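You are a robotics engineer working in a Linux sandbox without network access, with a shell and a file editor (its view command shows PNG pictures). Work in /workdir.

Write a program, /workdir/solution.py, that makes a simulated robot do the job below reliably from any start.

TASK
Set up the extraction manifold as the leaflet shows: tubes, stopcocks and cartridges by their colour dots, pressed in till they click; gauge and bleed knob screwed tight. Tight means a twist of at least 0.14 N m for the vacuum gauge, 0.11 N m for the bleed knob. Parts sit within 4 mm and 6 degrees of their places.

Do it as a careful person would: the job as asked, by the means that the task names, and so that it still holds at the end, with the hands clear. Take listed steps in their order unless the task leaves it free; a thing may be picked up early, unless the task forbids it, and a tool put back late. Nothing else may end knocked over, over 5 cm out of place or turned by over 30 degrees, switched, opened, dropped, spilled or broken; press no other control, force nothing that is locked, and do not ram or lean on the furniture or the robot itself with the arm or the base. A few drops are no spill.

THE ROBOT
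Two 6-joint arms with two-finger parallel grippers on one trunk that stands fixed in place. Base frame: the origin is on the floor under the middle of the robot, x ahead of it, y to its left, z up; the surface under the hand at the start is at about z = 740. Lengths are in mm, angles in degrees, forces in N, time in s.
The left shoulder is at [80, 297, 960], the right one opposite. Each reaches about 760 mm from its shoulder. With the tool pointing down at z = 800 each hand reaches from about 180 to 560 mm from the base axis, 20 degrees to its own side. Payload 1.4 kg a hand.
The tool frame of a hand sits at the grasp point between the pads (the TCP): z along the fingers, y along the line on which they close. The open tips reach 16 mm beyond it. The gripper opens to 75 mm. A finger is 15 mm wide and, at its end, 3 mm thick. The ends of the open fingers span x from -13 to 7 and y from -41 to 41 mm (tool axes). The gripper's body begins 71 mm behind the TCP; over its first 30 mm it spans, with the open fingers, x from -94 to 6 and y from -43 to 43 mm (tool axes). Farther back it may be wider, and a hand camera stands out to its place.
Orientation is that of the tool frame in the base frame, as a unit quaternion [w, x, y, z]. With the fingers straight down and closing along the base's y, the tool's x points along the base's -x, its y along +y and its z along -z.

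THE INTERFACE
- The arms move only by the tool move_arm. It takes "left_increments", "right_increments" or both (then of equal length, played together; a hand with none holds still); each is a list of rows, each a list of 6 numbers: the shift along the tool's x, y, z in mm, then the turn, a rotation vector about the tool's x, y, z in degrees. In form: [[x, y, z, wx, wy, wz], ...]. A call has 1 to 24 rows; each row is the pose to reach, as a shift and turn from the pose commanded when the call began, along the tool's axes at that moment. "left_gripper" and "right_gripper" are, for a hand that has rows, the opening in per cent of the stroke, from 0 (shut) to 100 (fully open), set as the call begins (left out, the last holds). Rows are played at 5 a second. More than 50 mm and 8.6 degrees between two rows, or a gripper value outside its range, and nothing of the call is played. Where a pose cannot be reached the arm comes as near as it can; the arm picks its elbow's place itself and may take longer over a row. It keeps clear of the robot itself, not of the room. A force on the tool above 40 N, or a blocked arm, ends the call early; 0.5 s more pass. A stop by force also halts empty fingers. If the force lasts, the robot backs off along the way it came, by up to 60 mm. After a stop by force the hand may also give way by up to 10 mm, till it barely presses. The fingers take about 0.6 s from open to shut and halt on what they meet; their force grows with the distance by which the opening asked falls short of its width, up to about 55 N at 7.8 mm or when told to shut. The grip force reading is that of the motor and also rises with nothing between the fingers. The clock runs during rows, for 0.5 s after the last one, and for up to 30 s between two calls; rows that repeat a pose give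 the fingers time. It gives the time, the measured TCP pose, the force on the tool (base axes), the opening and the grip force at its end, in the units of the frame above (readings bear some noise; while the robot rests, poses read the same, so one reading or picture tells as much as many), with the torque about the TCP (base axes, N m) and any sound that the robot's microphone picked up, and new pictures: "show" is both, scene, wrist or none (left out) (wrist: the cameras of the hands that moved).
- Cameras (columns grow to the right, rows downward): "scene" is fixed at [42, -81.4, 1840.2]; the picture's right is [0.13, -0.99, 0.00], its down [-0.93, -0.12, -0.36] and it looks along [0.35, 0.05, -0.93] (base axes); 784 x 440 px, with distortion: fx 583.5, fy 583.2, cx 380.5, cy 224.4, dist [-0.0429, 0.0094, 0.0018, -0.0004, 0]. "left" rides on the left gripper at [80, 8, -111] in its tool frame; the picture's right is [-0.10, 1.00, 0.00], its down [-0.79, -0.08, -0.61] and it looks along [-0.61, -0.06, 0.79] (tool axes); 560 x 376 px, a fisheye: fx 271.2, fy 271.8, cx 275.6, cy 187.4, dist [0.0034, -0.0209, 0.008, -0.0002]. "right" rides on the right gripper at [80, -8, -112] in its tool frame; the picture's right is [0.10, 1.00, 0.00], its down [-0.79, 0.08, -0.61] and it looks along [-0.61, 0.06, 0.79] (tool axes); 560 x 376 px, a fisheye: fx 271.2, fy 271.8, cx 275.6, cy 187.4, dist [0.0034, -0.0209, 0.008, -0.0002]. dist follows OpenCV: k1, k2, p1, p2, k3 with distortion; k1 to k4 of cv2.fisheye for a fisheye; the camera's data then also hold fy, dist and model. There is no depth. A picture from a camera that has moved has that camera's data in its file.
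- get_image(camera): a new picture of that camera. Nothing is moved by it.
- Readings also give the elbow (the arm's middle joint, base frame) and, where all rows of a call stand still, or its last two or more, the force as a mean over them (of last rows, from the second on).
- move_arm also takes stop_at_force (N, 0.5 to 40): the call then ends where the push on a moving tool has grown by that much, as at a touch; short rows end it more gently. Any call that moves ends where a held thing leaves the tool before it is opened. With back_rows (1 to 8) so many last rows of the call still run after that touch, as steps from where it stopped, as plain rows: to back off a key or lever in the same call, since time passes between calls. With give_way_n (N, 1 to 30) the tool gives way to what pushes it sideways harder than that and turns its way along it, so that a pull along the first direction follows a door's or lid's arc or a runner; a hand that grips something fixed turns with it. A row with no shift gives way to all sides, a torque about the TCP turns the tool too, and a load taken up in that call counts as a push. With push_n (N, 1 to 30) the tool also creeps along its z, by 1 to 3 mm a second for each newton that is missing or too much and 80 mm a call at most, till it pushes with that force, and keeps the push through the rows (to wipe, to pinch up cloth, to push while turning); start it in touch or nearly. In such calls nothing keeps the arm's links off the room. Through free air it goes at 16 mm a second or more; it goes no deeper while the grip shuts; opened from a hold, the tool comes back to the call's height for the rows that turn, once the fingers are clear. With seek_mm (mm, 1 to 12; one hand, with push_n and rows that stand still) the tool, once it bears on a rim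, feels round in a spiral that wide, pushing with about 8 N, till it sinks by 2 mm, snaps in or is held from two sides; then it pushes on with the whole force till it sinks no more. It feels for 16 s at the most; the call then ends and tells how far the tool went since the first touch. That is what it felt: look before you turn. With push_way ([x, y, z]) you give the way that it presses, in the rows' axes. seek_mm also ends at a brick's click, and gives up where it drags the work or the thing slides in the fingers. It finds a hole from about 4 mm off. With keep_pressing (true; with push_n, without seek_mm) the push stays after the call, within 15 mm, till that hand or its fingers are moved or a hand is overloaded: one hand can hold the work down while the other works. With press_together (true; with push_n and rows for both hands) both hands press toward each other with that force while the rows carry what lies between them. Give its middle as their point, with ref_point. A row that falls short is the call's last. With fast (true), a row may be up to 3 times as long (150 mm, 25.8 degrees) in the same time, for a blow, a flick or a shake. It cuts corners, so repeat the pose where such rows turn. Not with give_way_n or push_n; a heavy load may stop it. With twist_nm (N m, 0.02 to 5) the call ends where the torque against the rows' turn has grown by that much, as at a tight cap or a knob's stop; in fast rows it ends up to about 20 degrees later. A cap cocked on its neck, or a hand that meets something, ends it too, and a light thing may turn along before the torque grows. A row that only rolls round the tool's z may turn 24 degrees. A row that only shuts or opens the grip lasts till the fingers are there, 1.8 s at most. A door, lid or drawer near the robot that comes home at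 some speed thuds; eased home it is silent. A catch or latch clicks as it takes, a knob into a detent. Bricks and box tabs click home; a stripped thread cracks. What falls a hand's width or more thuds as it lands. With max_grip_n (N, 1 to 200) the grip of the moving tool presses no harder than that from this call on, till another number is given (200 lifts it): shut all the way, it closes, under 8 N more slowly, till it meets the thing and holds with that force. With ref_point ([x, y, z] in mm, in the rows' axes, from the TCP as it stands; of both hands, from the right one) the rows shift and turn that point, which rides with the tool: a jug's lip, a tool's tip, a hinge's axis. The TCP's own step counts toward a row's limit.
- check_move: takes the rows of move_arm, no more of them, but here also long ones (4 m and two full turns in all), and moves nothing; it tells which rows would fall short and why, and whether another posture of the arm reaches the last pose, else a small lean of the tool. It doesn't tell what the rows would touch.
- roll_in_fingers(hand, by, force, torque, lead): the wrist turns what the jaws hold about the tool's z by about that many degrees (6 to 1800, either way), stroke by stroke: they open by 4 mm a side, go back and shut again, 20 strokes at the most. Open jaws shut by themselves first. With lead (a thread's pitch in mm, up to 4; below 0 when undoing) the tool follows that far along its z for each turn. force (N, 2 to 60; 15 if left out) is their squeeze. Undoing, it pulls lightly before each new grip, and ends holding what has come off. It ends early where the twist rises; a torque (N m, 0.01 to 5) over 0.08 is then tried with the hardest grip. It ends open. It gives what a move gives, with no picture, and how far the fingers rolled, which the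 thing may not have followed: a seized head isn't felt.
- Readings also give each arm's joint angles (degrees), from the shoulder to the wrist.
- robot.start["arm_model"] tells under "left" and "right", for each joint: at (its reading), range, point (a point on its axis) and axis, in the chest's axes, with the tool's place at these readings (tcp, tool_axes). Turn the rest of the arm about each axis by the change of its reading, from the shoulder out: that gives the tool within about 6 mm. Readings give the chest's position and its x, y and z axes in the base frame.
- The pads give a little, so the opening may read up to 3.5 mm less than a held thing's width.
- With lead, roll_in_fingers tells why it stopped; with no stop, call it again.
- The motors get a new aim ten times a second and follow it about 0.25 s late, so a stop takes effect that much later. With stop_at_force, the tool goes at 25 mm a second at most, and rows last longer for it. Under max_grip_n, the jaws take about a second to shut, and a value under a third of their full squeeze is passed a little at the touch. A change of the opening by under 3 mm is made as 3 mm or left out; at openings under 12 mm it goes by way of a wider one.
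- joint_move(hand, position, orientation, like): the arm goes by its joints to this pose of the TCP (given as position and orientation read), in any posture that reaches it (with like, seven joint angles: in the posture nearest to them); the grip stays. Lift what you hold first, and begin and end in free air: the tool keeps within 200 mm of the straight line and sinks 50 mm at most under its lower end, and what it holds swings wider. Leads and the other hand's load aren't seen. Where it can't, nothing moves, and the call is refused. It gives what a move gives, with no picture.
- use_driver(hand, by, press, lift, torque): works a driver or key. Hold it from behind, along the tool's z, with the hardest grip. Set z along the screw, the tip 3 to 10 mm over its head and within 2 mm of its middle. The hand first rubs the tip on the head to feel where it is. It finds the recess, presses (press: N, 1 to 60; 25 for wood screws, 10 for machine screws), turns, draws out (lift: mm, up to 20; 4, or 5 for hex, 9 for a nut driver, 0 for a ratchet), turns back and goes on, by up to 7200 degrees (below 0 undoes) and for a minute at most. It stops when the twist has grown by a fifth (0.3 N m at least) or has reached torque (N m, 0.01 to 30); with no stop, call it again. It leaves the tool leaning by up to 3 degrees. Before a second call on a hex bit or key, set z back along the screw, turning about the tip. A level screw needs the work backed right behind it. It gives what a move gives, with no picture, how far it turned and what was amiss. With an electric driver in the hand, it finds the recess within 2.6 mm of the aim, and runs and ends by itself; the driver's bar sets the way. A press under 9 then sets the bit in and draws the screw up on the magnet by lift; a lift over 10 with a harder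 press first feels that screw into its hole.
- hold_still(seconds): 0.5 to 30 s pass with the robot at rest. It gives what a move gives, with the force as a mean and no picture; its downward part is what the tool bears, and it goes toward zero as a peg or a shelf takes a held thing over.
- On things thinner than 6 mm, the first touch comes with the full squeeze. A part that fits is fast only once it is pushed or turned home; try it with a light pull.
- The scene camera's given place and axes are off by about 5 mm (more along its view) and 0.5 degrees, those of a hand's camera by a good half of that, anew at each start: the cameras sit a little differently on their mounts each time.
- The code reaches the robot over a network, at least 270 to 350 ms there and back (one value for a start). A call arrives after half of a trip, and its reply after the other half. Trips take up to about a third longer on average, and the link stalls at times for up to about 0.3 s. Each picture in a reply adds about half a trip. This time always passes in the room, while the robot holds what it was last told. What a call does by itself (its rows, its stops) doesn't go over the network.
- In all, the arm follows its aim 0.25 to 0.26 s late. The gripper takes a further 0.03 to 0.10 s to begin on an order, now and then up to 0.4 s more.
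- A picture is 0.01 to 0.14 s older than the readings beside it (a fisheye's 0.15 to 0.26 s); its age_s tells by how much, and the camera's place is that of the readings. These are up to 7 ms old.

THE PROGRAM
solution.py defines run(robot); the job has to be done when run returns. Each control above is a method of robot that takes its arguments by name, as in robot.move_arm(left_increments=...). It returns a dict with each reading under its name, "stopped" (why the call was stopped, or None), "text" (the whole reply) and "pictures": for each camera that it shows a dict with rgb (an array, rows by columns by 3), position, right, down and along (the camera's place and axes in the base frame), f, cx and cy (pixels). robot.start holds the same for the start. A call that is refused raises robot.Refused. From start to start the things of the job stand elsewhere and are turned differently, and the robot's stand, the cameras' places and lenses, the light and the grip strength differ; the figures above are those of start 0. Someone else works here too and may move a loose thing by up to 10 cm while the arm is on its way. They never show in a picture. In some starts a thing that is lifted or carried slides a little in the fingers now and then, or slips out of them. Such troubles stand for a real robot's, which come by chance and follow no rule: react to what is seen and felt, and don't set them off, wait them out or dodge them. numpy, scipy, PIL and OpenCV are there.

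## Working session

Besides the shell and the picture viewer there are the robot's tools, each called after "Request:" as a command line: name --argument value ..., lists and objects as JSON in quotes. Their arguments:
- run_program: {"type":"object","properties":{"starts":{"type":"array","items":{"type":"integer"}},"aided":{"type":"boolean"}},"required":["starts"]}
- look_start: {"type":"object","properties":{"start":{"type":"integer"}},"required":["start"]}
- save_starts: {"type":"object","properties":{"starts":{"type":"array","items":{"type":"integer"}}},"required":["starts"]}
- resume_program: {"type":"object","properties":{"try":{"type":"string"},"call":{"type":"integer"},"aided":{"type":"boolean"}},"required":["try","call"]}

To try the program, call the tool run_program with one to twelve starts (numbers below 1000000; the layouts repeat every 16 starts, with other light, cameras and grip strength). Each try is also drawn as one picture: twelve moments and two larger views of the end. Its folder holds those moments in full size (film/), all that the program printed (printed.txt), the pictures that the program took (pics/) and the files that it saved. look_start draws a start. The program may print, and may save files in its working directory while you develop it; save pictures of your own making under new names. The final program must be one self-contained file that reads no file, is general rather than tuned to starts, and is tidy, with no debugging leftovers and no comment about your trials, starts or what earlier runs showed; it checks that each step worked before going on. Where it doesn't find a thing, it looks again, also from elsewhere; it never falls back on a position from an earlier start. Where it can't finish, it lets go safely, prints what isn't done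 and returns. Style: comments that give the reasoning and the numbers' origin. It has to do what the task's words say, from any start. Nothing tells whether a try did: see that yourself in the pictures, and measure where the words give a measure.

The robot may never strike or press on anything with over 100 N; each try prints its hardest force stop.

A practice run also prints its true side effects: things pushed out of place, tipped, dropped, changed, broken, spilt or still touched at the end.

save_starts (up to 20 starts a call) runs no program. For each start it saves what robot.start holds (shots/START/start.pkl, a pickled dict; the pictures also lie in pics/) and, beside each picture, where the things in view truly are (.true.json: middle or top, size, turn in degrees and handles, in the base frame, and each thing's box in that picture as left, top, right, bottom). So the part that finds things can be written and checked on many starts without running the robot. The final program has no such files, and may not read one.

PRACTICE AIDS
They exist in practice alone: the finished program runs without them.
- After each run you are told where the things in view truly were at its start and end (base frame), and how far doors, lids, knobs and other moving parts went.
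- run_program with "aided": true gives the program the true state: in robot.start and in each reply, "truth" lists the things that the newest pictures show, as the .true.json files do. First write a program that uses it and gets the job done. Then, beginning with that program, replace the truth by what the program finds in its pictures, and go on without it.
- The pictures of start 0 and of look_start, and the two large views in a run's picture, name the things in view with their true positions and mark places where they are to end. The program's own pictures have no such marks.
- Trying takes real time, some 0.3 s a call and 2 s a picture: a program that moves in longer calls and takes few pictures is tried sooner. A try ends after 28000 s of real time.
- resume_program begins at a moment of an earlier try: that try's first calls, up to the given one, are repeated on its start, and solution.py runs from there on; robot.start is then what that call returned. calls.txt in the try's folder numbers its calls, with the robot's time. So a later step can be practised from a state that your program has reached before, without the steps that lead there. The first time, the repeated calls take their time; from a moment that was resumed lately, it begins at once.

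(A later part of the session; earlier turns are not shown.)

```bash
cd /workdir; cat src/c_vision.py src/d_arm.py src/e_world.py
```

```text
# ---------------------------------------------------------------- pictures

# The middle and half width of each hue, and its least saturation; the bench is a dull blue.
HUES = {'red': (0, 12, 0.3), 'orange': (22, 11, 0.45), 'yellow': (47, 13, 0.33), 'green': (137, 24, 0.25),
        'teal': (182, 17, 0.2), 'blue': (228, 11, 0.45), 'purple': (269, 20, 0.25)}


class Picture:
    """One picture with its lens; `place` is the camera's pose as the robot gives it."""

    def __init__(self, data):
        self.rgb = np.asarray(data['rgb'])
        self.size = np.array(self.rgb.shape[1::-1])
        self.focal = np.array([data['f'], data['fy']])
        self.centre = np.array([data['cx'], data['cy']])
        self.dist = list(data['dist'])
        self.fisheye = data['model'] == 'fisheye'
        axes = np.column_stack([data['right'], data['down'], data['along']])
        self.place = pose(data['position'], Rotation.from_matrix(axes).as_matrix())
        image = self.rgb.astype(np.float32)
        self.sharp = cv2.GaussianBlur(image, (0, 0), 0.7)
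        soft = cv2.GaussianBlur(image, (0, 0), 1.5 if self.fisheye else 1.1)
        self.slopes = np.dstack(np.gradient(soft, axis=(1, 0))).reshape(-1, 6)
        self.hsv = cv2.cvtColor(self.sharp / 255, cv2.COLOR_RGB2HSV).reshape(-1, 3)
        self.hidden = np.zeros(self.rgb.shape[:2], np.uint8)

    def bend(self, flat):
        """The lens law of OpenCV, on angles (fisheye) or tangents."""
        k, r2 = self.dist, (flat ** 2).sum(-1, keepdims=True)
        if self.fisheye:
            return flat * (1 + r2 * (k[0] + r2 * (k[1] + r2 * (k[2] + r2 * k[3]))))
        p = np.array([k[3], k[2]])
        r2 = np.minimum(r2, 2)
        radial = 1 + r2 * (k[0] + r2 * (k[1] + r2 * k[4]))
        return flat * (radial + 2 * (flat @ p)[..., None]) + r2 * p

    def project(self, points):
        """Pixels of points given in the camera's frame."""
        side, depth = points[..., :2], points[..., 2:]
        if self.fisheye:
            off = np.linalg.norm(side, axis=-1, keepdims=True) + 1e-9
            flat = side / off * np.minimum(np.arctan2(off, depth), 1.4)
        else:
            flat = side / np.maximum(depth, 1)
        return self.bend(flat) * self.focal + self.centre

    def rays(self, pixels):
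        bent = (np.asarray(pixels, float) - self.centre) / self.focal
        flat = bent.copy()
        for _ in range(8):
            flat += bent - self.bend(flat)
        off = np.linalg.norm(flat, axis=-1, keepdims=True) + 1e-9
        angle = off if self.fisheye else np.arctan(off)
        return np.concatenate([flat / off * np.sin(angle), np.cos(angle)], -1)

    def cells(self, pixels):
        whole = np.clip(np.rint(pixels).astype(np.int32), 0, self.size - 1)
        return whole[..., 1] * self.size[0] + whole[..., 0]

    def shows(self, points, between=False):
        """Which of these points lie in the picture, in the lens's field and not behind the hand."""
        pixels = self.project(points)
        return (((pixels > 4) & (pixels < self.size - 5)).all(-1) & (unit(points)[..., 2] > 0.5)
                & (self.hidden.ravel()[self.cells(pixels)] <= between))

    def hide(self, points, front=False):
        """Rule out what a convex body covers; only a front part hides what is between the pads."""
        pixels = np.rint(self.project(points[unit(points)[:, 2] > 0.2])).astype(np.int32)
        if len(pixels) > 2:
            hull = cv2.convexHull(pixels)
            cv2.fillConvexPoly(self.hidden, hull, 1 + front)
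            cv2.polylines(self.hidden, [hull], True, 1 + front, 1 if front else 7)

    def is_colour(self, pixels, colour):
        """Whether these pixels have the colour; 'pale' is anything well brighter than most of them."""
        hue, depth, value = self.hsv[self.cells(pixels)].T
        if colour == 'pale':
            return value > 1.3 * np.percentile(value, 35)
        middle, width, least = HUES[colour]
        return (np.abs((hue - middle + 180) % 360 - 180) < width) & (depth > least) & (value > 0.2)

    def normals(self, view, edges):
        """Pixels of the edges, and the direction across each that points to its inner side."""
        pixels = self.project(apply(view, edges[:, POINT]))
        along = unit(self.project(apply(view, edges[:, POINT] + edges[:, ALONG] / 2)) - pixels)
        inward = self.project(apply(view, edges[:, POINT] + edges[:, INWARD] / 2)) - pixels
        across = along[:, ::-1] * [-1, 1]
        return pixels, across * np.where((across * inward).sum(1) < 0, -1, 1)[:, None]

    def agreement(self, pixels, across, edges):
        """-1 to 1: whether the picture changes at these pixels as each edge says it should."""
        weights = (across[:, :, None] * edges[:, None, TINT]).reshape(-1, 6).astype(np.float32)
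        return saturated(np.einsum('...k,...k', self.slopes[self.cells(pixels)], weights), edges, 4)

    def find_edges(self, pixels, across, edges, reach):
        """The step nearest to each pixel, across its edge, and whether there is one at all."""
        steps = np.arange(-reach - 1, reach + 1.1, 0.5)
        profile = 0
        for side in (-1, 0, 1):
            at = (pixels + side * across[:, ::-1] * [-1, 1])[:, None] + across[:, None] * steps[:, None]
            profile = profile + cv2.remap(self.sharp, at.astype(np.float32), None, cv2.INTER_CUBIC,
                                          borderMode=cv2.BORDER_REPLICATE) / 3
        profile = (profile * edges[:, None, TINT]).sum(2)
        slope = profile[:, 2:] - profile[:, :-2]
        slope = np.where(edges[:, EITHER, None], np.abs(slope), slope)
        before, here, after = slope[:, :-2], slope[:, 1:-1], slope[:, 2:]
        peaks = np.where((here >= before) & (here > after) & (here > 3), here, 0)
        best = np.arange(len(pixels)), (peaks * np.exp(-0.5 * (steps[2:-2] / reach) ** 2)).argmax(1)
        bow = np.minimum(before[best] - 2 * here[best] + after[best], -1e-6)
        offset = steps[2:-2][best[1]] + np.clip((before[best] - after[best]) / bow, -1, 1) / 4
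        return pixels + across * offset[:, None], peaks[best] > 0


def saturated(change, edges, knee):
    """A change of colour as a vote, so that one strong stray edge counts no more than a right one."""
    vote = change / (np.abs(change) + knee)
    return np.where(edges[:, EITHER], np.abs(vote) - 0.2, vote)


def facing(edges, eye):
    """Which edges can be seen from a point given in their own frame."""
    sight = unit(eye - edges[:, POINT])
    return (((sight * edges[:, SHOWN]).sum(-1) > edges[:, LEAST])
            & ((sight * edges[:, TURNED]).sum(-1) <= 0))


def screened(points, eye, screens, depth=0.8, first=3.0):
    """Whether the line of sight to each point runs through a solid, by more than the depth."""
    steps = np.r_[first, np.arange(6, 40, 4), np.arange(40, 130, 7), np.arange(130, 420, 25)]
    probes = points[:, None] + unit(eye - points)[:, None] * steps[:, None]
    return screens.distance(probes.reshape(-1, 3), 3).reshape(len(points), -1).min(1) < -depth


class Fit:
    """Least-squares fit of the camera's pose and of things' poses to the edges in one picture.

    The unknowns are rows (shift and turn), each with a prior spread: one for the frame that
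    carries the camera, and one for each thing. Things in the camera's own hand move with it.
    """

    def __init__(self, picture, carrier, mount, spread):
        self.picture, self.mount = picture, mount
        self.priors, self.spreads = [carrier], [np.array(spread, float)]
        self.rows = np.zeros((1, 6))
        self.items = []
        self.covariance = np.eye(6)

    def pose(self, k):
        return self.priors[k] @ from_row(self.change(k))

    def camera(self):
        return self.pose(0) @ self.mount

    def change(self, k):
        return self.rows[k] * self.spreads[k]

    def view(self, k):
        return inverse(self.mount if self.items[k - 1]['held'] else self.camera()) @ self.pose(k)

    def linearise(self, k, points):
        """Pixels of a thing's points, and how they move with each unknown (in its spreads)."""
        view = self.view(k)
        seen = apply(view, points)
        pixels = self.picture.project(seen)
        lens = np.stack([self.picture.project(seen + 0.01 * e) - pixels for e in np.eye(3)], -1) * 100

        def moves(frame, local):
            shift = lens @ frame[:3, :3]
            return np.concatenate([shift, np.radians(np.cross(local[:, None], shift))], -1)

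        slopes = np.zeros((len(points), 2, len(self.rows), 6))
        slopes[:, :, k] = moves(view, points) * self.spreads[k]
        if not self.items[k - 1]['held']:
            slopes[:, :, 0] = -moves(inverse(self.mount), apply(self.mount, seen)) * self.spreads[0]
        return pixels, slopes.reshape(len(points), 2, -1)

    def visible(self, k):
        item, view = self.items[k - 1], self.view(k)
        edges = item['edges']
        edges = edges[facing(edges, inverse(view)[:3, 3])]
        between = np.abs(apply(self.pose(k), edges[:, POINT])[:, 1]) < item['gap'] / 2 + 1.5
        edges = edges[self.picture.shows(apply(view, edges[:, POINT]), between & item['held'])]
        if item['screens'] is not None and len(edges):
            # The screens were placed round the thing's expected pose, so the test is made there.
            at = self.priors[0] @ self.priors[k] if item['held'] else self.priors[k]
            edges = edges[~screened(apply(at, edges[:, POINT]), apply(at, inverse(view)[:3, 3]), item['screens'])]
        return edges

    def solve(self, tolerance):
        for _ in range(3):
            normal, right = np.eye(self.rows.size), -self.rows.ravel()
            for k, item in enumerate(self.items, 1):
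                points, found, across = item['matches']
                if len(points):
                    pixels, slopes = self.linearise(k, points)
                    slopes = np.einsum('ni,nij->nj', across, slopes)
                    item['misses'] = ((found - pixels) * across).sum(1)
                    # Neighbouring samples of an edge share their errors, hence a whole pixel each.
                    weights = 1 / (1 + (item['misses'] / tolerance) ** 2) / max(1.0, tolerance) ** 2
                    # Glare makes a whole thing look about 0.4 px larger or smaller; that is solved for too.
                    swell, total = weights @ slopes, weights.sum() + 1 / 0.4 ** 2
                    normal = normal + slopes.T @ (slopes * weights[:, None]) - np.outer(swell, swell) / total
                    right = right + slopes.T @ (weights * item['misses']) - swell * (weights @ item['misses']) / total
            self.covariance = np.linalg.inv(normal)
            self.rows = self.rows + (self.covariance @ right).reshape(-1, 6)

    def search(self, k):
        """Try the ways in which the thing may lie off in the picture, on a grid about 3 px fine."""
        edges = self.visible(k)
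        edges = edges[::len(edges) // 110 + 1]
        pixels, slopes = self.linearise(k, edges[:, POINT])
        across = self.picture.normals(self.view(k), edges)[1]
        root = np.linalg.cholesky(self.covariance)
        _, sizes, ways = np.linalg.svd(slopes.reshape(2 * len(edges), -1) @ root, full_matrices=False)
        sizes = sizes[:5] / np.sqrt(len(edges))
        step = 2.5 if self.picture.fisheye else 1.5
        while np.prod(2 * (2.7 * sizes // step) + 1) > 25000:
            step *= 1.1
        grid = np.stack(np.meshgrid(*[np.arange(-(2.7 * s // step), 2.7 * s // step + 1) * step / (s + 1e-9)
                                      for s in sizes]), -1).reshape(-1, len(sizes))
        grid = grid[(grid ** 2).sum(1) < 11]
        changes = grid @ ways[:len(sizes)] @ root.T
        tried = pixels + (changes @ slopes.reshape(2 * len(edges), -1).T).reshape(len(grid), -1, 2)
        scores = self.picture.agreement(tried, across, edges).mean(1) - 0.006 * (grid ** 2).sum(1)
        self.rows = self.rows + changes[scores.argmax()].reshape(-1, 6)

    def add(self, edges, prior, spread, held=False, screens=None, least=0.5, gap=0.0):
        """Match one more thing. Gives its number, or None if too few of its edges are found."""
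        before = self.rows, self.covariance
        item = dict(edges=edges, held=held, gap=gap, screens=screens, share=0.0, count=0)
        self.items.append(item)
        self.priors.append(prior)
        self.spreads.append(np.array(spread, float) + 1e-3)
        self.rows = np.vstack([self.rows, np.zeros(6)])
        self.covariance = np.eye(self.rows.size)
        self.covariance[:-6, :-6] = before[1]
        k = len(self.items)
        if len(self.visible(k)) >= 10:
            self.search(k)
            for reach in (5, 3.5, 2.5, 2) if self.picture.fisheye else (3, 2, 1.5):
                shown = self.visible(k)
                if len(shown) < 10:
                    item['share'] = 0.0
                    break
                pixels, across = self.picture.normals(self.view(k), shown)
                found, there = self.picture.find_edges(pixels, across, shown, reach)
                item['matches'], item['misses'] = (shown[there, POINT], found[there], across[there]), np.zeros(0)
                self.solve(reach / 4)
                item['count'] = int((np.abs(item['misses']) < (1.0 if self.picture.fisheye else 0.6)).sum())
                item['share'] = item['count'] / len(shown)
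        self.last = item
        if item['share'] >= least and item['count'] >= 8:
            return k
        for kept in (self.items, self.priors, self.spreads):
            kept.pop()
        self.rows, self.covariance = before
        return None


def candidates(picture, camera, edges, marks, rest, area, screens, headings):
    """The likeliest few placings of a thing that rests in this way somewhere in the area.

    Each spot of the right colour is tried as one of the thing's marks, at each of the headings.
    """
    view, eye = inverse(camera), camera[:3, 3]
    edges, image, found = moved(rest, edges), picture.sharp.reshape(-1, 3), []
    for point, colour in marks:
        point = apply(rest, point)
        spots = np.stack(np.meshgrid(np.arange(*area[0], 4.0), np.arange(*area[1], 4.0), BENCH + point[2]), -1)
        spots = spots[np.linalg.norm(spots - eye, axis=-1) < 600]
        spots = spots[picture.shows(apply(view, spots))]
        if len(spots):
            spots = spots[picture.is_colour(picture.project(apply(view, spots)), colour)]
        if len(spots) * len(headings) > 300000:
            spots = spots[(np.rint((spots[:, :2] - spots[0, :2]) / 4) % 2 == 0).all(1)]
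        if len(spots):
            spots = spots[~screened(spots, eye, screens, -2, 0.1)]
        for angle in headings if len(spots) else ():
            axes = turn(2, angle)
            origins = spots - axes @ point
            # A few edges weed out most spots; all of them then rank the rest.
            for count, kept in ((16, 40), (90, 3)):
                shown = edges[facing(edges, (eye - np.median(origins, 0)) @ axes)]
                some = shown[np.linspace(0, len(shown) - 1, min(count, len(shown))).astype(int)]
                steps = some[:, POINT] + np.array([3.0, -3.0])[:, None, None] * some[:, INWARD]
                seen = apply(view, origins)[:, None, None] + steps @ (view[:3, :3] @ axes).T
                colours = image[picture.cells(picture.project(seen.astype(np.float32)))]
                votes = saturated(((colours[:, 0] - colours[:, 1]) * some[:, TINT]).sum(-1), some, 15)
                scores = votes.sum(1) / max(len(some), 10)
                best = np.argsort(-scores)[:kept]
                origins, scores = origins[best], scores[best]
            found += [(score, pose(origin, axes)) for score, origin in zip(scores, origins)]
    chosen = []
    for score, T in sorted(found, key=lambda pair: -pair[0])[:60]:
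        if score > 0.15 and len(chosen) < 3 and all(max(apart(T, other)) > 15 for other in chosen):
            chosen.append(T)
    return chosen


# ---------------------------------------------------------------- the arm and its shape

# Lengths and ranges as in robot.start['arm_model'], without the third joint, which is fixed.
# The elbow and the wrist's yaw stop short of the postures in which they lose a direction, and the
# roll short of its end by what its reading may be off.
SIDE = {'left': -1.0, 'right': 1.0}
LIMITS = np.array([[-148, 173], [-88, 118], [28, 175], [-88, 88], [12, 168], [-115, 115.0]])
UPPER_ARM, FOREARM, WRIST, HAND, OFFSET = 264.0, (245.0, 60.0), 74.0, 166.3, 44.0
STROKE = 75.0


def shoulder(hand):
    return np.array([60, -300 * SIDE[hand], 960])


def links(hand, joints):
    """The frame after each joint, and the tool's."""
    side = SIDE[hand]
    return list(itertools.accumulate([
        spun(2, side * joints[0], shoulder(hand)), spun(1, joints[1], (20, 0, 0)),
        spun(1, joints[2] - 90, (0, 0, UPPER_ARM)), spun(1, joints[3], (FOREARM[0], 0, FOREARM[1])),
        spun(2, side * (90 - joints[4]), (WRIST, 0, 0)), spun(0, side * joints[5]),
        spun(1, 90, (HAND, 0, -OFFSET))], np.matmul))


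def posture(hand, T):
    """Joint angles for a tool pose, elbow up. Out of reach, the elbow comes out straight."""
    side = SIDE[hand]
    wrist = T[:3, 3] - HAND * T[:3, 2] - OFFSET * T[:3, 0] - shoulder(hand)
    swing = heading(wrist)
    axes = turn(2, -swing) @ T[:3, :3] @ turn(1, -90)
    yaw = np.degrees(np.arcsin(min(max(axes[1, 0], -1), 1)))
    pitch = np.arctan2(-axes[2, 0], axes[0, 0])
    roll = heading(((turn(1, np.degrees(pitch)) @ turn(2, yaw)).T @ axes)[1:, 1])
    out, up = np.hypot(*wrist[:2]) - 20 - WRIST * np.cos(pitch), wrist[2] + WRIST * np.sin(pitch)
    fore = np.hypot(*FOREARM)
    bend = np.arccos(min(max((out ** 2 + up ** 2 - UPPER_ARM ** 2 - fore ** 2) / (2 * UPPER_ARM * fore), -1), 1))
    lift = np.degrees(np.arctan2(out, up) - np.arctan2(fore * np.sin(bend), UPPER_ARM + fore * np.cos(bend)))
    elbow = np.degrees(bend) + heading(FOREARM)
    return np.array([side * swing, lift, elbow, np.degrees(pitch) - lift - elbow + 90, 90 - side * yaw, side * roll])


def leeway(joints):
    """How far each joint is from the nearer end of its range."""
    return np.minimum(joints - LIMITS[:, 0], LIMITS[:, 1] - joints)


def joint_slopes(hand, joints):
    """How the tool shifts and turns, in its own axes, for a degree of each joint."""
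    frames = links(hand, joints)
    axes = np.array([frame_[:3, k] for frame_, k in zip(frames, (2, 1, 1, 1, 2, 0))])
    levers = frames[6][:3, 3] - np.array([frame_[:3, 3] for frame_ in frames[:6]])
    return np.hstack([np.radians(np.cross(axes, levers)) @ frames[6][:3, :3], axes @ frames[6][:3, :3]]).T


def finger_points():
    """The skin of a finger from its pad at y = 0, as the other hand's camera showed it: a wedge."""
    points = []
    for z in (16, 13, 10, 6, 2, -2, -7, -12, -18, -24, -30, -36, -43, -50, -56, -62):
        far = np.interp(z, (-62, -47, 16), (-94, -58, -7))
        thick = np.interp(z, (-46, -35, -24, -4, 16), (26, 19, 13, 6.5, 2.7))
        xs = np.linspace(far, 7.5, int((7.5 - far) / (4 if z > -10 else 7)) + 2)
        points += [(x, y, z) for x in xs for y in (0, thick)]
        points += [(x, y, z) for x in (far, 7.5) for y in np.arange(5, thick - 2, 6)]
    return np.array(points)


def finger_outline():
    """The open fingers' outline as their own camera sees it: slanted back, outer side, tip."""
    edges = []
    for side in (1, -1):
        for start, end, inward, step in (((-8.9, 37.35, 12), (-41.4, 37.35, -36), EY, 3),
                                         ((8.4, 38.7, 12), (8.5, 43.5, -15), -EY, 2.5),
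                                         ((8.5, 43.5, -15), (8.7, 55.7, -45), -EY, 2.5),
                                         ((5.6, 38.1, 16), (5.6, 39.4, 16), -EX - EZ, 1)):
            mirror = np.array([1, side, 1])
            edges.append(line(mirror * start, mirror * end, mirror * inward, -LIGHT, step, least=-1))
    return np.vstack(edges)


def box_points(x, y, z, step):
    axes = [np.linspace(low, high, int((high - low) / step) + 2) for low, high in (x, y, z)]
    points = np.stack(np.meshgrid(*axes), -1).reshape(-1, 3)
    return points[((points == points.min(0)) | (points == points.max(0))).any(1)]


def balls(start, end, radius):
    count = int(np.linalg.norm(np.subtract(end, start)) / radius * 1.5) + 1
    return np.column_stack([np.linspace(start, end, count), np.full(count, radius)])


FINGER = finger_points()
BODY = box_points((-94, 6), (-43, 43), (-92, -62), 11)


def skin(solids):
    """Points on the surface of these solids, as balls without a radius."""
    parts = []
    for T, half, rounded in solids:
        points = box_points(*zip(-half, half), 12 if half.max() > 60 else 7)
        if rounded:
            points[:, :2] *= rounded / np.maximum(np.hypot(*points[:, :2].T), rounded)[:, None]
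        parts.append(apply(T, points))
    return np.pad(np.vstack(parts), ((0, 0), (0, 1)))


def hand_balls(hand, gap):
    """The hand as points with radii; these grow away from the tips, whose place is known best."""
    points = np.vstack([FINGER + (0, gap / 2, 0), FINGER * (1, -1, 1) - (0, gap / 2, 0), BODY])
    camera = np.array([84, -8 * SIDE[hand], -117])
    return np.vstack([np.column_stack([points, np.clip((6 - points[:, 2]) * 0.04, 0, 4)]),
                      balls((-OFFSET, 0, -110), (-OFFSET, 0, -180), 38), balls((-10, 0, -117), camera, 11),
                      balls(camera, camera, 26)])


def arm_balls(frames):
    """The wrist's motors and the forearm."""
    parts = [(frames[3], balls((10, 0, 0), (74, 0, 0), 42)), (frames[3], balls((68, 0, 40), (68, 0, 72), 42)),
             (frames[2], balls((0, 0, 0), (60, 0, 60), 50)), (frames[2], balls((60, 0, 60), (245, 0, 60), 45))]
    return np.vstack([np.column_stack([apply(T, part[:, :3]), part[:, 3]]) for T, part in parts])


# ---------------------------------------------------------------- the bench

# Where things of this job can lie: within the arms' reach, short of the next bench's kit.
AREA = ((160, 900), (-740, 680))


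class World:
    """All things, where they are believed to be."""

    def __init__(self):
        for kind in ('tank', 'rack', 'lid', 'leaflet', 'tray', 'stand', 'gauge', 'knob', 'plug'):
            setattr(self, kind, Thing(kind))
        self.parts = {kind: [Thing(kind) for _ in COLOURS] for kind in TRAY_ROWS}
        self.things = [self.tank, self.rack, self.lid, self.leaflet, self.tray, self.stand, self.gauge,
                       self.knob, self.plug] + sum(self.parts.values(), [])
        self.stocked = False

    def placed(self, without=()):
        return [t for t in self.things if t.pose is not None and t.holder is None and t not in without]

    def riders(self, thing):
        return [t for t in self.things if t.seat is thing]

    def put(self, thing, T):
        """Give a thing a new pose; what stands in it goes along."""
        for rider in self.riders(thing) if thing.pose is not None else ():
            rider.pose = T @ inverse(thing.pose) @ rider.pose
        thing.pose = T

    def screens(self, without=(), more=()):
        return Solids([s for t in self.placed(without) for s in t.solids(clear=False)] + list(more))

    def edges(self, thing, without=()):
        """A thing's own edges, with those of the parts in it where these stand in plain view."""
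        if thing is self.tray and not self.riders(thing):
            filled = [moved(pose((x, y, z)), Thing(kind).edges) for kind, (y, z, _) in TRAY_ROWS.items()
                      for x in TRAY_X[:5]]
            return np.vstack([thing.edges] + [edges[edges[:, 2] > 45] for edges in filled] * (not self.stocked))
        riders = [r for r in self.riders(thing) if r not in without and thing in (self.tray, self.lid)]
        return np.vstack([thing.edges] + [moved(inverse(thing.pose) @ r.pose, r.edges) for r in riders])
```

```bash
cd /workdir; cat src/f_plan.py src/g_belief.py
```

```text
# ---------------------------------------------------------------- planning grips and ways

# The bench top, and the robot's plate, mast and arm columns out to where check_move refuses a pose.
FURNITURE = [block((0, 1500), (-1500, 1500), (BENCH - 200, BENCH)), block((-150, 179), (-428, 428), (790, 855)),
             block((-150, 40), (-70, 70), (855, 1600))] + [rod(71, 855, 1010, *shoulder(hand)[:2]) for hand in HANDS]

# All joints but the first, with the hand drawn in and high over everything on the bench.
TUCKED = (5, 100, 55, 90, 0)

# Round parts: width, the width to open to, and choices of the height that the pads are centred
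# on, how far beyond the TCP that lies, and a cost. The tips end 16 mm beyond the TCP.
ROUND_GRIPS = {'tube': (16, 16, ((90, 7, 0), (93, 9, 1), (70, 5, 2), (50, 11, 4), (88, 11, 3))),
               'cartridge': (15.6, 21, ((45, 6, 0), (36, 8, 1), (50, 11, 2), (70, 4, 4))),
               'stopcock': (12, 12, ((29, 7, 0), (31, 11, 1))), 'plug': (11.4, 11.4, ((20, 9, 0), (21, 12, 1))),
               'gauge': (42, 42, ((30, 4, 0), (30, 9, 1))), 'knob': (26, 26, ((22, 8, 1), (22, 11, 2), (27, 10, 3)))}


class Grip:
    """A way to hold a thing: the tool's pose in the thing's frame. Like grips share their key."""

    def __init__(self, frame, width, span, cost, key, azimuth=0):
        self.frame, self.width, self.span, self.cost, self.key = frame, width, span, cost, key
        self.azimuth = azimuth


def grips(thing, at):
    """The grips on a thing in this pose, with the jaws closing level."""
    if thing.kind == 'rack':
        for azimuth, lean in itertools.product((90, -90, 0, 180), range(-20, 56, 5)):
            width = 6 if azimuth % 180 else 30
            T = tool_pose((0, 0, 97), azimuth, lean) @ pose((0, 0, -4))
            yield Grip(T, width, width, 8 * (width > 6), (azimuth, lean))
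    elif thing.kind == 'lid':
        for azimuth, lean, x in itertools.product((0, 180), range(-20, 56, 5), (0, -15, 15, -90, 90)):
            # The lowest corner of the tips stays 2 mm over the plate.
            drop = 7.5 * abs(np.sin(np.radians(lean))) + 7 * np.cos(np.radians(lean))
            T = tool_pose((x, 0, 32 + drop), azimuth, lean) @ pose((0, 0, -9))
            if abs(x) < 50:
                yield Grip(T, 24, 24, abs(x) / 10 + abs(lean) / 15, (azimuth, lean, x))
    else:
        width, span, places = ROUND_GRIPS[thing.kind]
        up = at[2, :3]
        azimuths = range(0, 360, 10) if abs(up[2]) > 0.9 else (heading(up), heading(-up))
        for azimuth, lean, (height, beyond, cost) in itertools.product(azimuths, range(-180, 180, 5), places):
            if (turn(2, azimuth) @ turn(1, -lean))[:, 2] @ up > 0.2:
                T = tool_pose((0, 0, height), azimuth, lean) @ pose((0, 0, -beyond))
                key = (lean, height, beyond) + (round(azimuth / 10) % 36,) * (thing.kind == 'stopcock')
                yield Grip(T, width, span, cost, key, azimuth)


def clearance(hand, joints, gap, solids, load=None, within=25.0):
    """How far the arm, and the balls of its load in the tool's frame, are from the solids."""
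    frames = links(hand, joints)
    least = within
    for part in (hand_balls(hand, gap), load):
        if part is not None:
            for group in (part[part[:, 3] <= 4], part[part[:, 3] > 4]):
                if len(group):
                    gaps = solids.distance(apply(frames[6], group[:, :3]), least + group[:, 3].max() + 1)
                    least = min(least, (gaps - group[:, 3]).min())
    part = arm_balls(frames)
    return min(least, (solids.distance(part[:, :3], max(least, 0) + 51) - part[:, 3]).min())


def strain(joints):
    """A cost for postures near the joints' ends or with the elbow nearly straight."""
    return (np.maximum(0, 1 - leeway(joints) / 20) ** 2).sum() * 4 + (abs(joints[5]) + abs(joints[4] - 90)) / 60


class Site:
    """A pose in which a thing is taken or put, and the grips that a hand can use there.

    The pose is given in the frame of the seat, if there is one; the thing sits `depth` deep in it.
    The fingers open by `slack` on each side.
    """

    def __init__(self, world, thing, seat, local, depth, slack):
        self.thing, self.seat, self.local, self.depth, self.slack = thing, seat, local, depth, slack
        self.at, self.lift = self.place(), max(depth + 15, 30)
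        others = [s for t in world.placed([thing]) for s in t.solids()]
        self.others = Solids(FURNITURE + others)
        self.solids = Solids(FURNITURE + others + thing.solids(self.at))
        self.options, self.checked = {}, {}

    def place(self):
        return self.local if self.seat is None else self.seat.pose @ self.local

    def reachable(self, hand):
        """For each key, the grips that the joints allow, the easiest first."""
        if hand not in self.options:
            self.options[hand] = {}
            for grip in grips(self.thing, self.at):
                T = self.at @ grip.frame
                outward = unit(T[:2, 3] - shoulder(hand)[:2])
                if outward @ T[:2, 1] > 0.999 or outward @ (T[:2, 2] - T[:2, 0]) < -0.8:
                    continue
                low = posture(hand, T)
                high = posture(hand, raised(T, self.lift)) if leeway(low).min() > 4 else low
                if leeway(high).min() > 4:
                    self.options[hand].setdefault(grip.key, []).append((strain(low) + strain(high) / 2, grip))
            for entries in self.options[hand].values():
                entries.sort(key=lambda entry: entry[0])
        return self.options[hand]

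    def room(self, hand, grip):
        """The least clearance of the open hand on its way straight down to the grip."""
        least = 8.0
        for height in (0, 8, 18, 30, 50, 75, 100):
            if height <= max(self.lift, 30) and least > 0:
                joints = posture(hand, raised(self.at @ grip.frame, height))
                least = min(least, clearance(hand, joints, grip.span + 2 * self.slack, self.solids, within=least))
        return least

    def best(self, hand, key):
        """Cost and grip of the best free choice for this key, or None."""
        if (hand, key) not in self.checked:
            free = []
            for cost, grip in self.reachable(hand)[key]:
                if len(free) < 3:
                    room = self.room(hand, grip)
                    if room > 0.8:
                        free.append((cost + 10 / room, grip))
            self.checked[hand, key] = min(free, key=lambda entry: entry[0], default=None)
        return self.checked[hand, key]


def transfer(start, end, hands=HANDS, enough=8):
    """The best way to carry a thing from one site to another in one grip: cost, hand, two grips."""
    ranked = []
    for hand in hands:
        here = start.reachable(hand)
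        there = end.reachable(hand) if here else {}
        ranked += [(here[key][0][0] + there[key][0][0] + here[key][0][1].cost, hand, key) for key in here if key in there]
    ways = []
    for _, hand, key in sorted(ranked, key=lambda entry: entry[0]):
        take = start.best(hand, key)
        put = take and end.best(hand, key)
        if put:
            ways.append((take[0] + put[0] + take[1].cost, hand, take[1], put[1]))
            if len(ways) >= enough:
                break
    return min(ways, key=lambda way: way[0], default=None)




def sweep(hand, start, end):
    """About how far the hand's outermost points go, and how far it turns, between two postures."""
    tools = [links(hand, start + (end - start) * share)[6] for share in np.linspace(0, 1, 5)]
    corners = np.array([apply(T, [(0, 0, 16), (100, 0, -120), (-90, 0, -70)]) for T in tools])
    return (4 * np.linalg.norm(np.diff(corners, axis=0), axis=2).max(),
            4 * max(apart(A, B)[1] for A, B in zip(tools, tools[1:])))


def find_way(hand, start, end, gap, load, solids, opening=None):
    """Postures that lead from one to the other in straight joint moves, clear of the solids.

    The shortest chain through a few postures above both ends is tried; a leg that comes too near
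    to something is struck out. The margin shrinks toward the ends, to what they have themselves.
    The fingers take their new opening as the last leg begins.
    """
    def room(joints, gaps):
        return min(clearance(hand, joints, some, solids, load, 50) for some in gaps)

    def is_free(leg):
        a, b = vias[list(leg)]
        length, share = sweep(hand, a, b)[0] + 1, 0.0
        while share < 1:
            joints = a + (b - a) * share
            place = links(hand, joints)[6][:3, 3]
            spare = room(joints, [gap] if leg[1] != 1 or opening is None else [opening] + [gap] * bool(share * length < 60))
            spare -= min(margin, *[own - 1 + 0.12 * np.linalg.norm(place - T[:3, 3]) for T, own in ends])
            if spare < 0:
                return False
            share += max(spare, 5) / length
        return True

    ends = [(links(hand, joints)[6], room(joints, [some])) for joints, some in ((start, gap), (end, opening or gap))]
    nodes = [np.r_[joints[0], TUCKED] for joints in (start, end)]
    for (T, _), height, back in itertools.product(ends, (35, 70, 120, 180, 250), (0, 0.6)):
        inward = unit((shoulder(hand) - T[:3, 3]) * (1, 1, 0))
        nodes.append(posture(hand, pose(height * (EZ + back * inward)) @ T))
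    random = np.random.default_rng(0)
    for margin, extra in ((22, 0), (12, 1), (6, 3)):
        vias = np.vstack([nodes] + [nodes + random.normal(0, (6, 6, 6, 15, 15, 25), np.shape(nodes)) for _ in range(extra)])
        vias = np.vstack([start, end, np.clip(vias, LIMITS[:, 0] + 4, LIMITS[:, 1] - 4)])
        costs = np.linalg.norm((vias[:, None] - vias) * (8, 8, 7, 4, 3, 2), axis=2) + 30
        checked = set()
        for _ in range(400):
            before = dijkstra(costs, indices=1, return_predecessors=True)[1]
            if before[0] < 0:
                break
            chain = [0]
            while chain[-1] != 1:
                chain.append(before[chain[-1]])
            for leg in zip(chain, chain[1:]):
                if leg not in checked and not is_free(leg):
                    costs[leg] = costs[leg[::-1]] = np.inf
                    break
                checked.add(leg)
            else:
                return vias[chain]
    raise Trouble('there is no free way for the arm')


def best_stroke(site):
    """The hand and grips that turn a round thing farthest: hand, grip at the start, angle."""
    ranked = []
    for hand in HANDS:
        for key, entries in site.reachable(hand).items():
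            if key[0] % 10 == 0 and -20 <= key[0] <= 60 and entries[0][1].cost == 0:
                free = {grip.azimuth: (cost, grip) for cost, grip in entries if cost < 6 and clearance(
                    hand, posture(hand, site.at @ grip.frame), grip.span + 2 * site.slack, site.others, within=5) > 4}
                for azimuth, (_, grip) in free.items():
                    run = list(itertools.takewhile(free.__contains__, ((azimuth - 10 * k) % 360 for k in range(16))))
                    ranked.append((10 * len(run) - 10 - 6 * max(free[a][0] for a in run), hand, grip, 10 * len(run) - 10))
    for _, hand, grip, angle in sorted(ranked, key=lambda entry: -entry[0]):
        if angle >= 20 and site.room(hand, grip) > 2:
            return hand, grip, angle
    raise Trouble(f'no hand can turn the {site.thing.name}')
# ---------------------------------------------------------------- where the hands truly are

class Belief:
    """A Kalman filter over the errors of the arms' readings and of the things' places.

    An arm's error is a row in its tool frame. It is made of offsets of the joints, which drift with
    the posture as the links sag, of a smooth rest, and of a part that holds only near the posture
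    of the last picture. The spreads are those that pictures of a fixed thing showed.
    """
    OFFSETS, DRIFTS = np.array([0.4, 0.9, 0.6, 1.5, 1.6, 2.3]), np.array([0.4, 0.76, 0.2, 1.0, 1.6, 0.1])
    SMOOTH, LOCAL = np.repeat([2.0, 0.3], 3), np.repeat([1.0, 0.15], 3)
    WAVES = np.random.default_rng(0).normal(size=(14, 6)) / 80
    MIDDLE = np.array([10, 35, 110, 0, 90, 0])

    def __init__(self, world):
        self.world = world
        self.anchors = dict.fromkeys(HANDS, self.MIDDLE)
        sizes = [self.terms('left', self.MIDDLE).shape[1]] * 2 + [6] * len(world.things)
        ends = np.cumsum(sizes)
        self.slots = {key: np.arange(end - size, end) for key, size, end in zip([*HANDS, *world.things], sizes, ends)}
        self.mean, self.covariance = np.zeros(ends[-1]), np.eye(ends[-1])

    def nearness(self, hand, joints):
        return np.exp(-0.5 * (np.linalg.norm(joints - self.anchors[hand]) / 30) ** 2)

    def terms(self, hand, joints):
        slopes, phases = joint_slopes(hand, joints), self.WAVES @ joints
        waves = np.r_[0.7, np.r_[np.sin(phases), np.cos(phases)] / np.sqrt(len(phases))]
        return np.hstack([np.diag(self.LOCAL) * self.nearness(hand, joints), slopes * self.OFFSETS,
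                          np.kron((joints - self.MIDDLE) / 195, slopes * self.DRIFTS),
                          np.kron(waves, np.diag(self.SMOOTH))])

    def error(self, hand, joints):
        return from_row(self.terms(hand, joints) @ self.mean[self.slots[hand]])

    def spread(self, key, joints=None):
        """The spread of a thing's row, or of a hand's at these joints."""
        terms = np.eye(6) if joints is None else self.terms(key, joints)
        return np.sqrt(np.diag(terms @ self.covariance[np.ix_(self.slots[key], self.slots[key])] @ terms.T))

    def loosen(self, key, spread, kept=1.0):
        """Add doubt to a thing's place, or to the local part of a hand's; keep a share of the old."""
        slot = self.slots[key][:6]
        self.mean[slot] *= kept
        self.covariance[slot] *= kept
        self.covariance[:, slot] *= kept
        self.covariance[slot, slot] += np.square(spread)

    def arrive(self, hand, joints):
        """Move the local part to a new posture; friction renews a little of it even in the same."""
        kept = 0.9 * self.nearness(hand, joints)
        self.loosen(hand, np.sqrt(1 - kept ** 2), kept)
        self.anchors[hand] = joints

    def learn(self, hand, joints, fit, seen):
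        """Take in what a fit says about the hand and the things seen, each with its number in it."""
        numbers = [0, *seen.values()]
        cells = np.concatenate([6 * k + np.arange(6) for k in numbers])
        spreads = np.concatenate([fit.spreads[k] for k in numbers])
        # Taking the fit's own prior out again leaves what the picture alone has told.
        certainty = np.linalg.inv(fit.covariance[np.ix_(cells, cells)])
        pull, certainty = certainty @ fit.rows.ravel()[cells], certainty - np.eye(len(cells))
        terms = np.zeros((len(cells), len(self.mean)))
        terms[:6, self.slots[hand]] = self.terms(hand, joints)
        for row, thing in enumerate(seen, 1):
            terms[6 * row + np.arange(6), self.slots[thing]] = 1
        terms /= spreads[:, None]
        cross = self.covariance @ terms.T
        gain = cross @ np.linalg.inv(np.eye(len(cells)) + certainty @ terms @ cross)
        self.mean += gain @ pull
        self.covariance -= gain @ certainty @ cross.T
        self.covariance = (self.covariance + self.covariance.T) / 2
        for thing in self.world.placed():
            if thing.seat is None:
                self.world.put(thing, nudged(thing.pose, self.mean[self.slots[thing]]))
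            self.mean[self.slots[thing]] = 0


class View:
    """A hand's picture with the readings that belong to it."""

    def __init__(self, arm, data):
        self.arm, self.data, self.gap = arm, data, arm.gap
        self.read = Picture(data).place @ inverse(arm.given_mount)
        self.joints = posture(arm.hand, self.read)
        self.load, self.hold = arm.load, arm.hold

    def picture(self):
        picture, view = Picture(self.data), inverse(self.arm.mount)
        for front, side in itertools.product((False, True), (1, -1)):
            finger = (FINGER + (0, self.gap / 2, 0))[(FINGER[:, 0] > 7) | (not front)] * (1, side, 1)
            for part in (finger[finger[:, 2] > -31], finger[finger[:, 2] < -29]):
                picture.hide(apply(view, part), front)
        picture.hide(apply(view, BODY), True)
        return picture

    def tool(self):
        return self.read @ self.arm.belief.error(self.arm.hand, self.joints)

    def camera(self):
        return self.tool() @ self.arm.mount


class Arm:
    """One arm, moved by true poses: what the belief knows of its error is allowed for."""

    def __init__(self, robot, hand, belief):
        self.robot, self.hand, self.belief = robot, hand, belief
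        self.load = self.hold = self.grasp = None
        self.note(robot.start)
        self.aim = self.read
        self.mount = self.given_mount = inverse(self.read) @ Picture(robot.start['pictures'][hand]).place

    def note(self, reply):
        quaternion = np.roll(reply[self.hand + '_orientation'], -1)
        self.read = pose(reply[self.hand + '_position'], Rotation.from_quat(quaternion).as_matrix())
        self.joints = np.delete(reply[self.hand + '_joint angles'], 2)
        self.gap = reply[self.hand + '_finger_gap']
        self.force = np.array(reply[self.hand + '_wrist_force'])
        self.torque = np.array(reply[self.hand + '_ft_torque'])
        self.stopped, self.text = reply.get('stopped'), reply.get('text', '')

    def place(self):
        return self.read @ self.belief.error(self.hand, self.joints)

    def view(self):
        view = View(self, self.robot.get_image(camera=self.hand)['pictures'][self.hand])
        self.read, self.joints = view.read, view.joints
        return view

    def calibrate(self, views):
        """Find the camera's place on the hand from the open fingers, the one sharp thing in a mean."""
        picture = Picture({**views[0].data, 'rgb': np.mean([view.data['rgb'] for view in views], 0)})
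        fit = Fit(picture, pose(), self.given_mount, [0] * 6)
        if fit.add(finger_outline(), pose(), [2.5, 2.5, 3, 0.3, 0.3, 0.3], held=True):
            self.mount = inverse(fit.view(1))

    def play(self, rows, opening=None, **options):
        """One call of move_arm; False if it was stopped. `aim` keeps count of the commanded pose."""
        if opening is not None:
            options[self.hand + '_gripper'] = float(np.clip(100 * opening / STROKE, 0, 100))
        self.note(self.robot.move_arm(**{self.hand + '_increments': np.round(rows, 3).tolist()}, **options))
        short = 'out of reach' in self.text
        self.aim = self.read if self.stopped or short or 'push_n' in options else self.aim @ from_row(rows[-1])
        if short:
            raise Trouble(f'the {self.hand} arm falls short')
        return not self.stopped

    def follow(self, poses, trust=1.0, wait=False, **options):
        """Go through true poses; False if stopped.

        Friction leaves the hand about 1 mm behind its aim. Going on the same way the lag stays, so
        the rows count from the reading (trust 1); going to and fro they count from the aim (0).
        """
        self.aim = self.aim @ from_row(trust * to_row(inverse(self.aim) @ self.read))
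        for first in range(0, len(poses), 23):
            # A first row that stands still lasts until the fingers are there.
            joints, last = self.joints, np.zeros(6)
            rows = [last] * (wait and not first)
            for T in poses[first:first + 23]:
                for _ in range(2):
                    aim = T @ inverse(self.belief.error(self.hand, joints))
                    joints = posture(self.hand, aim)
                # A row may be 50 mm and 8.6 degrees from the one before.
                step = to_row(inverse(from_row(last)) @ inverse(self.aim) @ aim)
                step /= max(1, np.linalg.norm(step[:3]) / 49, np.linalg.norm(step[3:]) / 8.4)
                last = to_row(from_row(last) @ from_row(step))
                rows.append(last)
            if not self.play(rows, **options):
                return False
        return True

    def line(self, T, step=8.0, **options):
        start = self.place()
        row = to_row(inverse(start) @ T)
        count = int(max(np.linalg.norm(row[:3]), 3 * np.linalg.norm(row[3:])) / step) + 1
        return self.follow([start @ from_row(row * (k + 1) / count) for k in range(count)], **options)

    def swing(self, end, **options):
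        """A straight move of the joints that starts and ends softly."""
        start = posture(self.hand, self.place())
        length, angle = sweep(self.hand, start, end)
        count = int(max(length / 26, angle / 5)) + 3
        shares = (1 - np.cos(np.pi * np.arange(1, count + 1) / count)) / 2
        if not self.follow([links(self.hand, start + (end - start) * share)[6] for share in shares], 0.4, **options):
            raise Trouble(f'the {self.hand} arm was stopped on its way')

    def grip(self, opening, **options):
        self.play(np.zeros((1, 6)), opening, **options)
```

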